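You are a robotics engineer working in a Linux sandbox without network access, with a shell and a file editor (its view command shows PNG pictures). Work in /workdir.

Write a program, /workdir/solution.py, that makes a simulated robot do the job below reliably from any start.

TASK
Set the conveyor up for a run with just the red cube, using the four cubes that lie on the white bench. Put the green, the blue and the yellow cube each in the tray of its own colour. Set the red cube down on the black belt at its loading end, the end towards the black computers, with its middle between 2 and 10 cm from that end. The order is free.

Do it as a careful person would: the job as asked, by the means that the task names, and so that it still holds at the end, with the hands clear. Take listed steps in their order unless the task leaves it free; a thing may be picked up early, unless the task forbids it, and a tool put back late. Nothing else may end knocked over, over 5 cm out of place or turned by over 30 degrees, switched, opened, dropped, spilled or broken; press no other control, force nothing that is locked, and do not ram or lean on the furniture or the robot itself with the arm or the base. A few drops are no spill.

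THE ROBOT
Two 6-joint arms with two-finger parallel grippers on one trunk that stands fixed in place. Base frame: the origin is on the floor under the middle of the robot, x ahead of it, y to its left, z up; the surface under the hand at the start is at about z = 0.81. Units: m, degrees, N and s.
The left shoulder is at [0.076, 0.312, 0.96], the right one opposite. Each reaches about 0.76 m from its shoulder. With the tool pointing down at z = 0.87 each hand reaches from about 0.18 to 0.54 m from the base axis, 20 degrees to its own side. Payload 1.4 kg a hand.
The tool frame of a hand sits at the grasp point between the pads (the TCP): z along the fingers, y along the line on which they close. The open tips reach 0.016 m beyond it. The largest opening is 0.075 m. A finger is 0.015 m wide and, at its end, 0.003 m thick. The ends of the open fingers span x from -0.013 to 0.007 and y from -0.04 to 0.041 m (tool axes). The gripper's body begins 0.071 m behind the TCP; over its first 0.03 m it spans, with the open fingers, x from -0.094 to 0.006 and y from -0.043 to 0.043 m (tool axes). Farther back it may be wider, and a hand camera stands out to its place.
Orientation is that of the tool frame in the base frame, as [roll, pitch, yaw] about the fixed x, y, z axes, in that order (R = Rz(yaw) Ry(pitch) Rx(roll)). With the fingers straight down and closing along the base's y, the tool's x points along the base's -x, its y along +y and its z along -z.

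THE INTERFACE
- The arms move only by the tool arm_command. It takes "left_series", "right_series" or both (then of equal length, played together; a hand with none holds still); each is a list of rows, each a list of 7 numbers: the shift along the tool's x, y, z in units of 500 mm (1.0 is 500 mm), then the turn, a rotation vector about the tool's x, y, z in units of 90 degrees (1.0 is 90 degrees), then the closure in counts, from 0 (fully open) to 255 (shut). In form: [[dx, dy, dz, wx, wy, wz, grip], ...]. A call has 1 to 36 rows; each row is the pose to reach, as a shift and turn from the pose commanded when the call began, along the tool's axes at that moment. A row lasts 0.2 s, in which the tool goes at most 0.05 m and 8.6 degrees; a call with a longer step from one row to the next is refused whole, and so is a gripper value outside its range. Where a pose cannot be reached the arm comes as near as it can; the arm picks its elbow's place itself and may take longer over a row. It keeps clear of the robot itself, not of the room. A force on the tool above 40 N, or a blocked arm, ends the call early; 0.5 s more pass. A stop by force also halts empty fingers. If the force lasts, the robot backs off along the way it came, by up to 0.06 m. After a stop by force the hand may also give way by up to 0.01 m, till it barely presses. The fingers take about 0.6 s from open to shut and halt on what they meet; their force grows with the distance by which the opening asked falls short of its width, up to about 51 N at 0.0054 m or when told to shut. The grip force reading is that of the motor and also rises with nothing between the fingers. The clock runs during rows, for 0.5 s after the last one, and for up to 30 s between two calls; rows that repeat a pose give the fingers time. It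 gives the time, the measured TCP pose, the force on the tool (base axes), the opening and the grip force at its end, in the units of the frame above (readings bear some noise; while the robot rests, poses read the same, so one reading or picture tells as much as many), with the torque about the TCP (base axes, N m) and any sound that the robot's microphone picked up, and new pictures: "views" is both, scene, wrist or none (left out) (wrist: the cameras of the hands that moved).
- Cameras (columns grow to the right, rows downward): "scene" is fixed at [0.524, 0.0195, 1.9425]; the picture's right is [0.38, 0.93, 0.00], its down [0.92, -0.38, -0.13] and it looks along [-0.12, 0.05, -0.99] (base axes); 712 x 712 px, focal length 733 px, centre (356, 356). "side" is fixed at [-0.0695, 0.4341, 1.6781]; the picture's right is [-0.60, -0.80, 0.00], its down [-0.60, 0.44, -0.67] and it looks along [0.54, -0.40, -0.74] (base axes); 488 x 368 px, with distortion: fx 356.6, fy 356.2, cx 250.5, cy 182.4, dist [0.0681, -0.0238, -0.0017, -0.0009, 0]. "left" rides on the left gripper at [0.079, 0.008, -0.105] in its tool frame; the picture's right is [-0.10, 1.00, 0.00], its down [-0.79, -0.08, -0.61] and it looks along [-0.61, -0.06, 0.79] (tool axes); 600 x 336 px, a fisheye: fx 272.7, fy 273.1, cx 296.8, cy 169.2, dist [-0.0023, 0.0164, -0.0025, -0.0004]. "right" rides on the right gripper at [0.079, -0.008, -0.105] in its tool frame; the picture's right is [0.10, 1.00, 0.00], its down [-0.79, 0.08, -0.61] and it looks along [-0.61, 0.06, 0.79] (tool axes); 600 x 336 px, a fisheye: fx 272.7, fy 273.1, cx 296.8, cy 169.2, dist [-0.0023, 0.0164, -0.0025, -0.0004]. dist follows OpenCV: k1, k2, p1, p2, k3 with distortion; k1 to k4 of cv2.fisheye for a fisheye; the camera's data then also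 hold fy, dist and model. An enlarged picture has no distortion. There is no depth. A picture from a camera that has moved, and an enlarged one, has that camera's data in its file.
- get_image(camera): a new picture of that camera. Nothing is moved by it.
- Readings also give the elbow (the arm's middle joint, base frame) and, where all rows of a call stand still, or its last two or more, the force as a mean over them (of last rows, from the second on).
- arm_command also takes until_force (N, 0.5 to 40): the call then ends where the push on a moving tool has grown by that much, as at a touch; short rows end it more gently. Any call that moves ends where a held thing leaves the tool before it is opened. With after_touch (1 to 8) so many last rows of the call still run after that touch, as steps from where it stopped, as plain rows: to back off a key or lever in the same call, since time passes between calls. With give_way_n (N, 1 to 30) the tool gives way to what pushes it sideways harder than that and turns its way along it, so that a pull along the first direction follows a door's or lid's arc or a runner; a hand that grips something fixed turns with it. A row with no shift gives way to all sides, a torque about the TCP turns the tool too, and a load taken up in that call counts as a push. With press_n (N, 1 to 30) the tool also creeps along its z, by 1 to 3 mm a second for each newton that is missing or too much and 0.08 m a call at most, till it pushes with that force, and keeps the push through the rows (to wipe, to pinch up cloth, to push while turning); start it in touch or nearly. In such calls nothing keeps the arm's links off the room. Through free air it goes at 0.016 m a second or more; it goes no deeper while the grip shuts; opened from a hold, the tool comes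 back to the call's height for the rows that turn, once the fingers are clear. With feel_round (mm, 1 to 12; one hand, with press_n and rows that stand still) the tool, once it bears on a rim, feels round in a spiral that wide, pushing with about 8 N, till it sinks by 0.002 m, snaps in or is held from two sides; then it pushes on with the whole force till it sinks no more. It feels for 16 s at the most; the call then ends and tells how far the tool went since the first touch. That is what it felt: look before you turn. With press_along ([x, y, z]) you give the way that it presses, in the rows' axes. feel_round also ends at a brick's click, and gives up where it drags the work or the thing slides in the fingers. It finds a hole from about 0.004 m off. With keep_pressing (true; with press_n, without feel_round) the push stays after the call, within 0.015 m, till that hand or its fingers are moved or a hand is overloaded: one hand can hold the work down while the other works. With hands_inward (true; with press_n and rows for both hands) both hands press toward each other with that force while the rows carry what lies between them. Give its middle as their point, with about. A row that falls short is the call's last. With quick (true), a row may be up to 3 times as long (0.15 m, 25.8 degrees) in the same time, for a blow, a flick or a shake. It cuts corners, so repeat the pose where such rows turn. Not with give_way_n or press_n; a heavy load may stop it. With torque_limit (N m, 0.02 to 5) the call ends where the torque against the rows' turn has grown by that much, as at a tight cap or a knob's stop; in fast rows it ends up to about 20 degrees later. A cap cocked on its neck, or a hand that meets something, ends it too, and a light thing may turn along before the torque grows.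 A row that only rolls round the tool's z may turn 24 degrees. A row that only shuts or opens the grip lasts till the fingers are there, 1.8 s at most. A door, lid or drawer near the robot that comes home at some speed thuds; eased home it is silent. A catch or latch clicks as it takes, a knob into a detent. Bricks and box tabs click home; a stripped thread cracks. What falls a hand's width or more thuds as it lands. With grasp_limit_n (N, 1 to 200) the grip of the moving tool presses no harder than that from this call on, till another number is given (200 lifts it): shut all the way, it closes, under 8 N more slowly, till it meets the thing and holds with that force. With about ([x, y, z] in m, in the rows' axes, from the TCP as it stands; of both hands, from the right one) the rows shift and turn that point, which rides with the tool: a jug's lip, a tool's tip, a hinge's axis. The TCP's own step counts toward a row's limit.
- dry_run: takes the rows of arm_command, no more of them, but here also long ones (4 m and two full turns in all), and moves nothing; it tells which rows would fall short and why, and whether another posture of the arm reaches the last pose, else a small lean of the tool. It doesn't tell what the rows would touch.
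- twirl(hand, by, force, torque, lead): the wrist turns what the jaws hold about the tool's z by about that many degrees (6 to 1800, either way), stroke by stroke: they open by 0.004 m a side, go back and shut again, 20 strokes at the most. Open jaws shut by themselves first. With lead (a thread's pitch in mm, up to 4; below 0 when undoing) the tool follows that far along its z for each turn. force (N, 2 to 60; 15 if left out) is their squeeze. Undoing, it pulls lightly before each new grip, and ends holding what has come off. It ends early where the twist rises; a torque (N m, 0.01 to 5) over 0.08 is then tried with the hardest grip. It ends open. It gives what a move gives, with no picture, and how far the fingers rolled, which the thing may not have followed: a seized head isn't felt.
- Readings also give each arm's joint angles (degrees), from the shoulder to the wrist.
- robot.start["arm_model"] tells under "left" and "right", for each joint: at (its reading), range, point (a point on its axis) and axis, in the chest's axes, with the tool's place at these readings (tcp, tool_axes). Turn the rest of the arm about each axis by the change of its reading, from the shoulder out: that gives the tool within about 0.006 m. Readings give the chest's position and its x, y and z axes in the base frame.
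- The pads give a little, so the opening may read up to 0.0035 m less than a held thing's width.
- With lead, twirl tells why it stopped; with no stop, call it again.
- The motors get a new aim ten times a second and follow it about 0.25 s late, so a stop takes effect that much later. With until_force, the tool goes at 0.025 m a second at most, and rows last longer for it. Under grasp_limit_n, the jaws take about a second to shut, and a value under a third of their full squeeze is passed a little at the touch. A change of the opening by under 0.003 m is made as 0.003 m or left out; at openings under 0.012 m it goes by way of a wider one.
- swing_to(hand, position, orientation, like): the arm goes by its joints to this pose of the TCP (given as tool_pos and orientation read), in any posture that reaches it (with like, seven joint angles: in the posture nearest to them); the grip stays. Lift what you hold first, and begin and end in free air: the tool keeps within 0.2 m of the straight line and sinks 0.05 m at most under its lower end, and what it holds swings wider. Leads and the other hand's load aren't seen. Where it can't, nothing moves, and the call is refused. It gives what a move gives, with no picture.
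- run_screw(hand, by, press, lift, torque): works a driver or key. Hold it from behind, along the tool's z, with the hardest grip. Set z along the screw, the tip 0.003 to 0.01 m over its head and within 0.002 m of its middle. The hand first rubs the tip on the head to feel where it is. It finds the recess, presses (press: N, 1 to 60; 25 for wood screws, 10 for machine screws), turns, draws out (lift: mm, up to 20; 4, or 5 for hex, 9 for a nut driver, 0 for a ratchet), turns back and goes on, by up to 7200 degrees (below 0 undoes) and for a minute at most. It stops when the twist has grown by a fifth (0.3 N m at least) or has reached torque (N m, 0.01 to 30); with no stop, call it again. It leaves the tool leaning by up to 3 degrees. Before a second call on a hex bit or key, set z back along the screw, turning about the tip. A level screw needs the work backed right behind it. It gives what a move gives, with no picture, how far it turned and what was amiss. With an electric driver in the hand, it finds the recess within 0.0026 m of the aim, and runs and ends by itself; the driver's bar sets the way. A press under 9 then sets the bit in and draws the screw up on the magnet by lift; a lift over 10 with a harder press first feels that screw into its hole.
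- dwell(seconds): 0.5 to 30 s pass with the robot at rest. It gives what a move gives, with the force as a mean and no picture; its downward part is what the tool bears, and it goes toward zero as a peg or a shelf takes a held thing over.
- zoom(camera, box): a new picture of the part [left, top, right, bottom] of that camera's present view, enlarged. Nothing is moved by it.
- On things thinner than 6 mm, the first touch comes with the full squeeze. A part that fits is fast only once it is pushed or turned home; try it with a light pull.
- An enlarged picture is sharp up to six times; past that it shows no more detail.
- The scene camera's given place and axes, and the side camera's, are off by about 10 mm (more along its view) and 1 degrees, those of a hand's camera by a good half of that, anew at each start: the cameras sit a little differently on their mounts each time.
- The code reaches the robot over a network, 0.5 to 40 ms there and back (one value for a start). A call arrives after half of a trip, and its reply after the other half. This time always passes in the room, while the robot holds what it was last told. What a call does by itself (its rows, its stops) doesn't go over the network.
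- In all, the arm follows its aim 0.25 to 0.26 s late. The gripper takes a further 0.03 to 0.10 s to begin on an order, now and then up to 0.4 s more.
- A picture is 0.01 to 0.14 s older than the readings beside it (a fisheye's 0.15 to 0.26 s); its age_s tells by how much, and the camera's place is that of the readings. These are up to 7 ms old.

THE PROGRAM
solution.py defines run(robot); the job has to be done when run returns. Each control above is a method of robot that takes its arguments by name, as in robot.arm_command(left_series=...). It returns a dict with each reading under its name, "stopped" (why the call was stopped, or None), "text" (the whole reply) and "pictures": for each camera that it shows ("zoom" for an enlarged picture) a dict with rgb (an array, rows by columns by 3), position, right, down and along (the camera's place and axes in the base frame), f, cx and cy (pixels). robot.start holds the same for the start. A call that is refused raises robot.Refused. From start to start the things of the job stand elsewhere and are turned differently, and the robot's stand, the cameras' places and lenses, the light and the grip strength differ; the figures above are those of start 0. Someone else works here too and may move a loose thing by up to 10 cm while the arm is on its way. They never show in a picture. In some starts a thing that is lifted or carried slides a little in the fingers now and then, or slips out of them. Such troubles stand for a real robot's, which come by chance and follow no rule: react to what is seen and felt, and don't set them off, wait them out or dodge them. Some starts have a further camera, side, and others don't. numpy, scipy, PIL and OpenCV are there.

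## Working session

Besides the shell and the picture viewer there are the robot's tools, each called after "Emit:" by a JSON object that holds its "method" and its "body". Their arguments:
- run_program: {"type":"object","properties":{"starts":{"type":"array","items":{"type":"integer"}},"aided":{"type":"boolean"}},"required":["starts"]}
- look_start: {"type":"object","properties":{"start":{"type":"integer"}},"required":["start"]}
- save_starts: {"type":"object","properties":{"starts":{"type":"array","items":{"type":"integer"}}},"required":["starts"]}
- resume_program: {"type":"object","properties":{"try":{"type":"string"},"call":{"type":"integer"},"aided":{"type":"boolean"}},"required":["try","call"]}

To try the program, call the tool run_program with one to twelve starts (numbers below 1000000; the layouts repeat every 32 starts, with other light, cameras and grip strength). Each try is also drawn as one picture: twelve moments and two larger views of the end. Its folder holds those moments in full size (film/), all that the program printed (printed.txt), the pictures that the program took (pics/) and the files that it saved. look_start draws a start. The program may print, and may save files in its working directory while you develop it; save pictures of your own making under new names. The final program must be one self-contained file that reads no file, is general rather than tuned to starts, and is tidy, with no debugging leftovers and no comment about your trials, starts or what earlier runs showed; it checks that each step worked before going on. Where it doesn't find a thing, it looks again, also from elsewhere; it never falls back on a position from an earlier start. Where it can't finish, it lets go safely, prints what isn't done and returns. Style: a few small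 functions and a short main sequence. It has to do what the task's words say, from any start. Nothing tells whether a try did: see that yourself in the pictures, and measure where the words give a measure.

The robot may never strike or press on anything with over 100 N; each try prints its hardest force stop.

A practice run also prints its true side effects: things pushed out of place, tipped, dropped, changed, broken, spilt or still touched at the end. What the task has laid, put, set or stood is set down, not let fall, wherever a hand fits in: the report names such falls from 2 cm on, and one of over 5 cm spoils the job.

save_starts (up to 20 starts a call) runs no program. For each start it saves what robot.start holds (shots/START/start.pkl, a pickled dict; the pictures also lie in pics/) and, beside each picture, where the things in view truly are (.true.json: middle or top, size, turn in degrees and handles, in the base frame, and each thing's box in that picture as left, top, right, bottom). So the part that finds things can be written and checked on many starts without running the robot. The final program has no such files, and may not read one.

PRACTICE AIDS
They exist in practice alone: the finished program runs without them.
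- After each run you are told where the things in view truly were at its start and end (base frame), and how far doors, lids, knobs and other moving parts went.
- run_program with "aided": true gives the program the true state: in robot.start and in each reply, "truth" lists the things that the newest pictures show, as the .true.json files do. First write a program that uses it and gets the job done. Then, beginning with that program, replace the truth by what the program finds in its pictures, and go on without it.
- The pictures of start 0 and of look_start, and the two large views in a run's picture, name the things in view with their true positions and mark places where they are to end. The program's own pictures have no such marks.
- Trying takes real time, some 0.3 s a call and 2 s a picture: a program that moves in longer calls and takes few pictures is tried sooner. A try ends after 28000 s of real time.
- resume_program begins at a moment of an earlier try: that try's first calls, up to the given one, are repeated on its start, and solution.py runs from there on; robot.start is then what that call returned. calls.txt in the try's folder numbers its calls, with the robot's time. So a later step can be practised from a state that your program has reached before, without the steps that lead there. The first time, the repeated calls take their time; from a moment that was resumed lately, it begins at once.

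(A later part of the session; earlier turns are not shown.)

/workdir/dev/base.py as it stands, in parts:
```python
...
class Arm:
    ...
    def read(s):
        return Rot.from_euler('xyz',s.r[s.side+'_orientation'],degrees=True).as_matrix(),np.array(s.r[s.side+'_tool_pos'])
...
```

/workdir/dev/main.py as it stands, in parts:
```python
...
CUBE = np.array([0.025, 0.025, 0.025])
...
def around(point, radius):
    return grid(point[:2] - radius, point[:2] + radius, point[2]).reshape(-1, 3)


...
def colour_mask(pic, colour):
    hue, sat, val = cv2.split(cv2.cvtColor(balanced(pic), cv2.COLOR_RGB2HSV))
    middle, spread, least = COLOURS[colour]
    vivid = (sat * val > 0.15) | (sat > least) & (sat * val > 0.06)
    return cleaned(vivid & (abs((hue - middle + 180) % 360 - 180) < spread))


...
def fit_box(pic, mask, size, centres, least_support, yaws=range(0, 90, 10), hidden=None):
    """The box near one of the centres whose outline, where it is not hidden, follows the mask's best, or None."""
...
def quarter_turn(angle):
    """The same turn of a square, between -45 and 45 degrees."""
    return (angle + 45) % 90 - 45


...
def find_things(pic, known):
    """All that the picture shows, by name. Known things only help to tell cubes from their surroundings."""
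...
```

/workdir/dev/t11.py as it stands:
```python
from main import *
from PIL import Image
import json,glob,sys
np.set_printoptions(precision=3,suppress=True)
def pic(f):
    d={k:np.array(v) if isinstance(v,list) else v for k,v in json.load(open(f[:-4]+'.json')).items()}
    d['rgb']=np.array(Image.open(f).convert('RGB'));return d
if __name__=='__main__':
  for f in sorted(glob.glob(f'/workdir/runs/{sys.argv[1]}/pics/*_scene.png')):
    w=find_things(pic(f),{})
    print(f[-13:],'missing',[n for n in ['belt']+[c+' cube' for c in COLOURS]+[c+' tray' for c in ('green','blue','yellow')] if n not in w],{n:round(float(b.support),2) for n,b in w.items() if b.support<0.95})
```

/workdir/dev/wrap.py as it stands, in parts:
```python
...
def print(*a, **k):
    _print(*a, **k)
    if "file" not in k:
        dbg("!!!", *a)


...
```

View /workdir/dev/v.png

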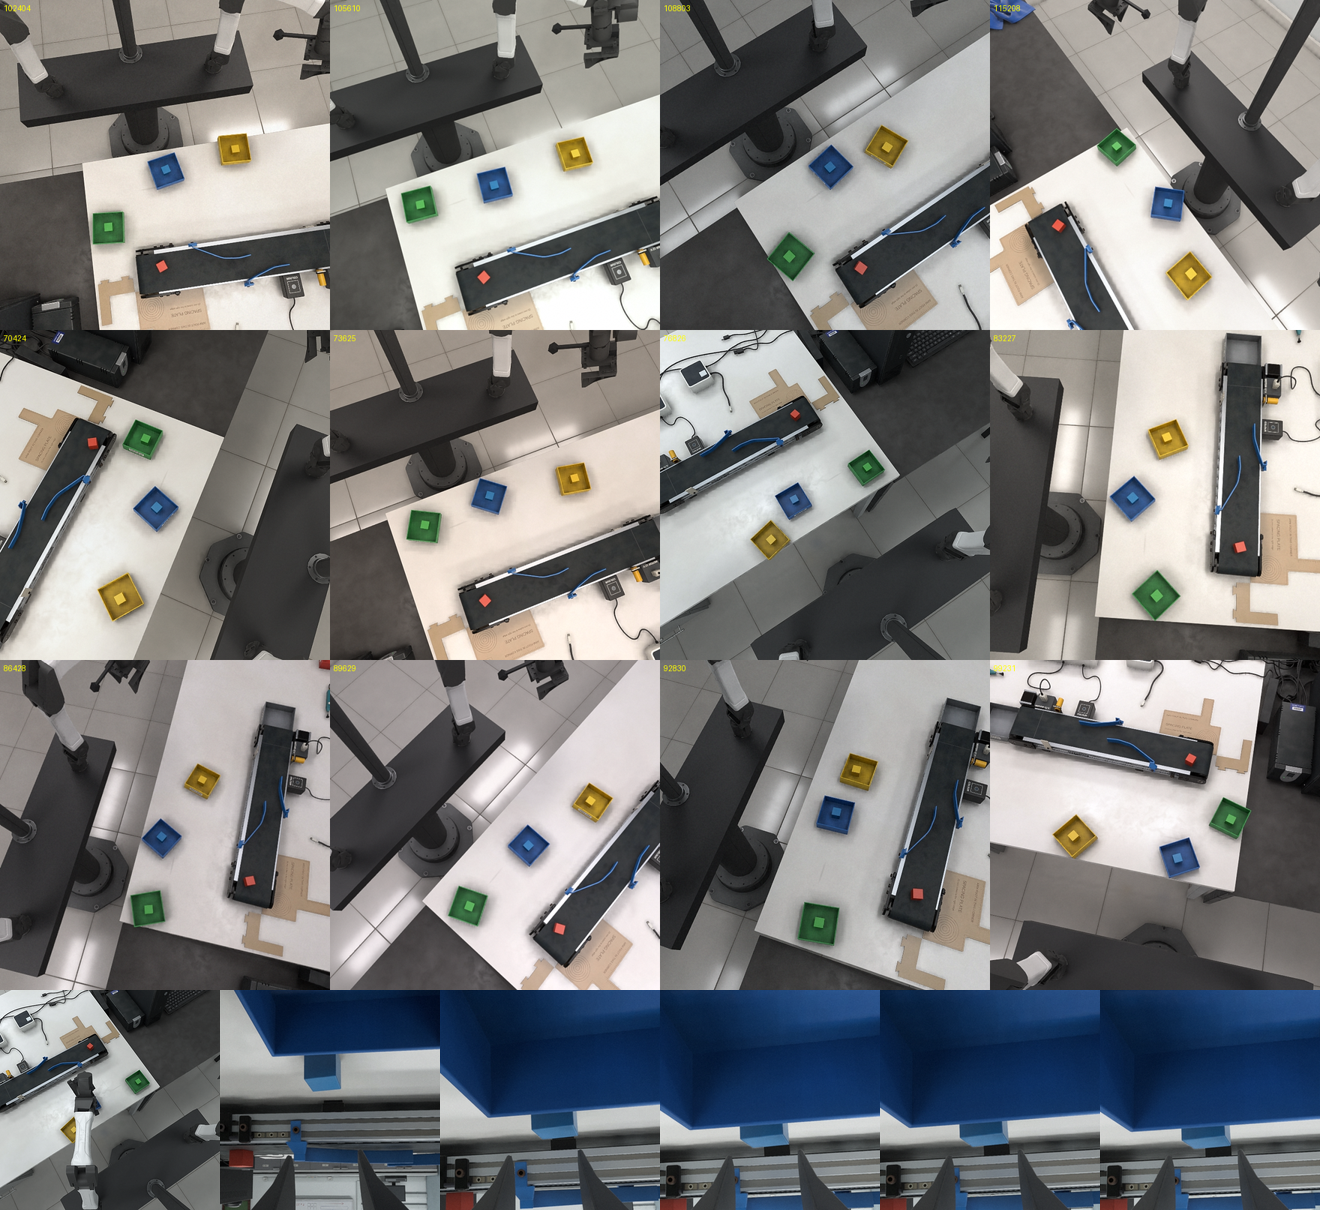

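```bash
cd /workdir/dev; cat > t15.py <<'EOF'
from t11 import *
np.set_printoptions(precision=1,suppress=True)
d='/workdir/runs/044_start76826/pics/'
w=find_things(pic(d+'113_scene.png'),{});box=w['blue cube']
for n in '116 118 120 122 124 146 148'.split():
    p=pic(d+n+'_zoom.png')
    b=fit_box(p,colour_mask(p,'blue'),CUBE,around(box.centre+[0.015,0,0],0.04),0,box.yaw+np.arange(-10,11,5))
    print(n,p['position']*1000,round(np.degrees(np.arcsin(p['along'][2]))),round(b.support,2),(b.centre-box.centre)*1000,round(quarter_turn(b.yaw-box.yaw)))
EOF
python t15.py
```

```text
116 [ 432.3   52.8 1007.2] -8 0.7 [ 20.   20.3 -10.5] 6
118 [471.7  42.9 968. ] -11 0.54 [25.7 21.3 -5.5] 10
120 [475.7  47.6 963.5] -12 0.48 [33.8 19.9 -6.5] 20
122 [476.2  47.2 965.2] -12 0.52 [36.5 19.  -6.4] 23
124 [476.4  47.  962.2] -11 0.47 [34.6 19.7 -7. ] 22
146 [552.4 211.1 993.5] -3 1.0 [-6.7  9.9 -3.8] 1
148 [556.8 168.3 958.9] -4 1.0 [-4.3 10.3 -3.1] 1
```

```bash
cd /workdir; cmp solution.py dev/main.py && echo "solution.py is the tested file"; grep -nE "pickle|open\(|dbg|import (os|sys|time)|truth" solution.py; python -c "import ast;ast.parse(open('solution.py').read());print('parses')"; wc -l solution.py
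```

```text
solution.py is the tested file
parses
836 solution.py
```

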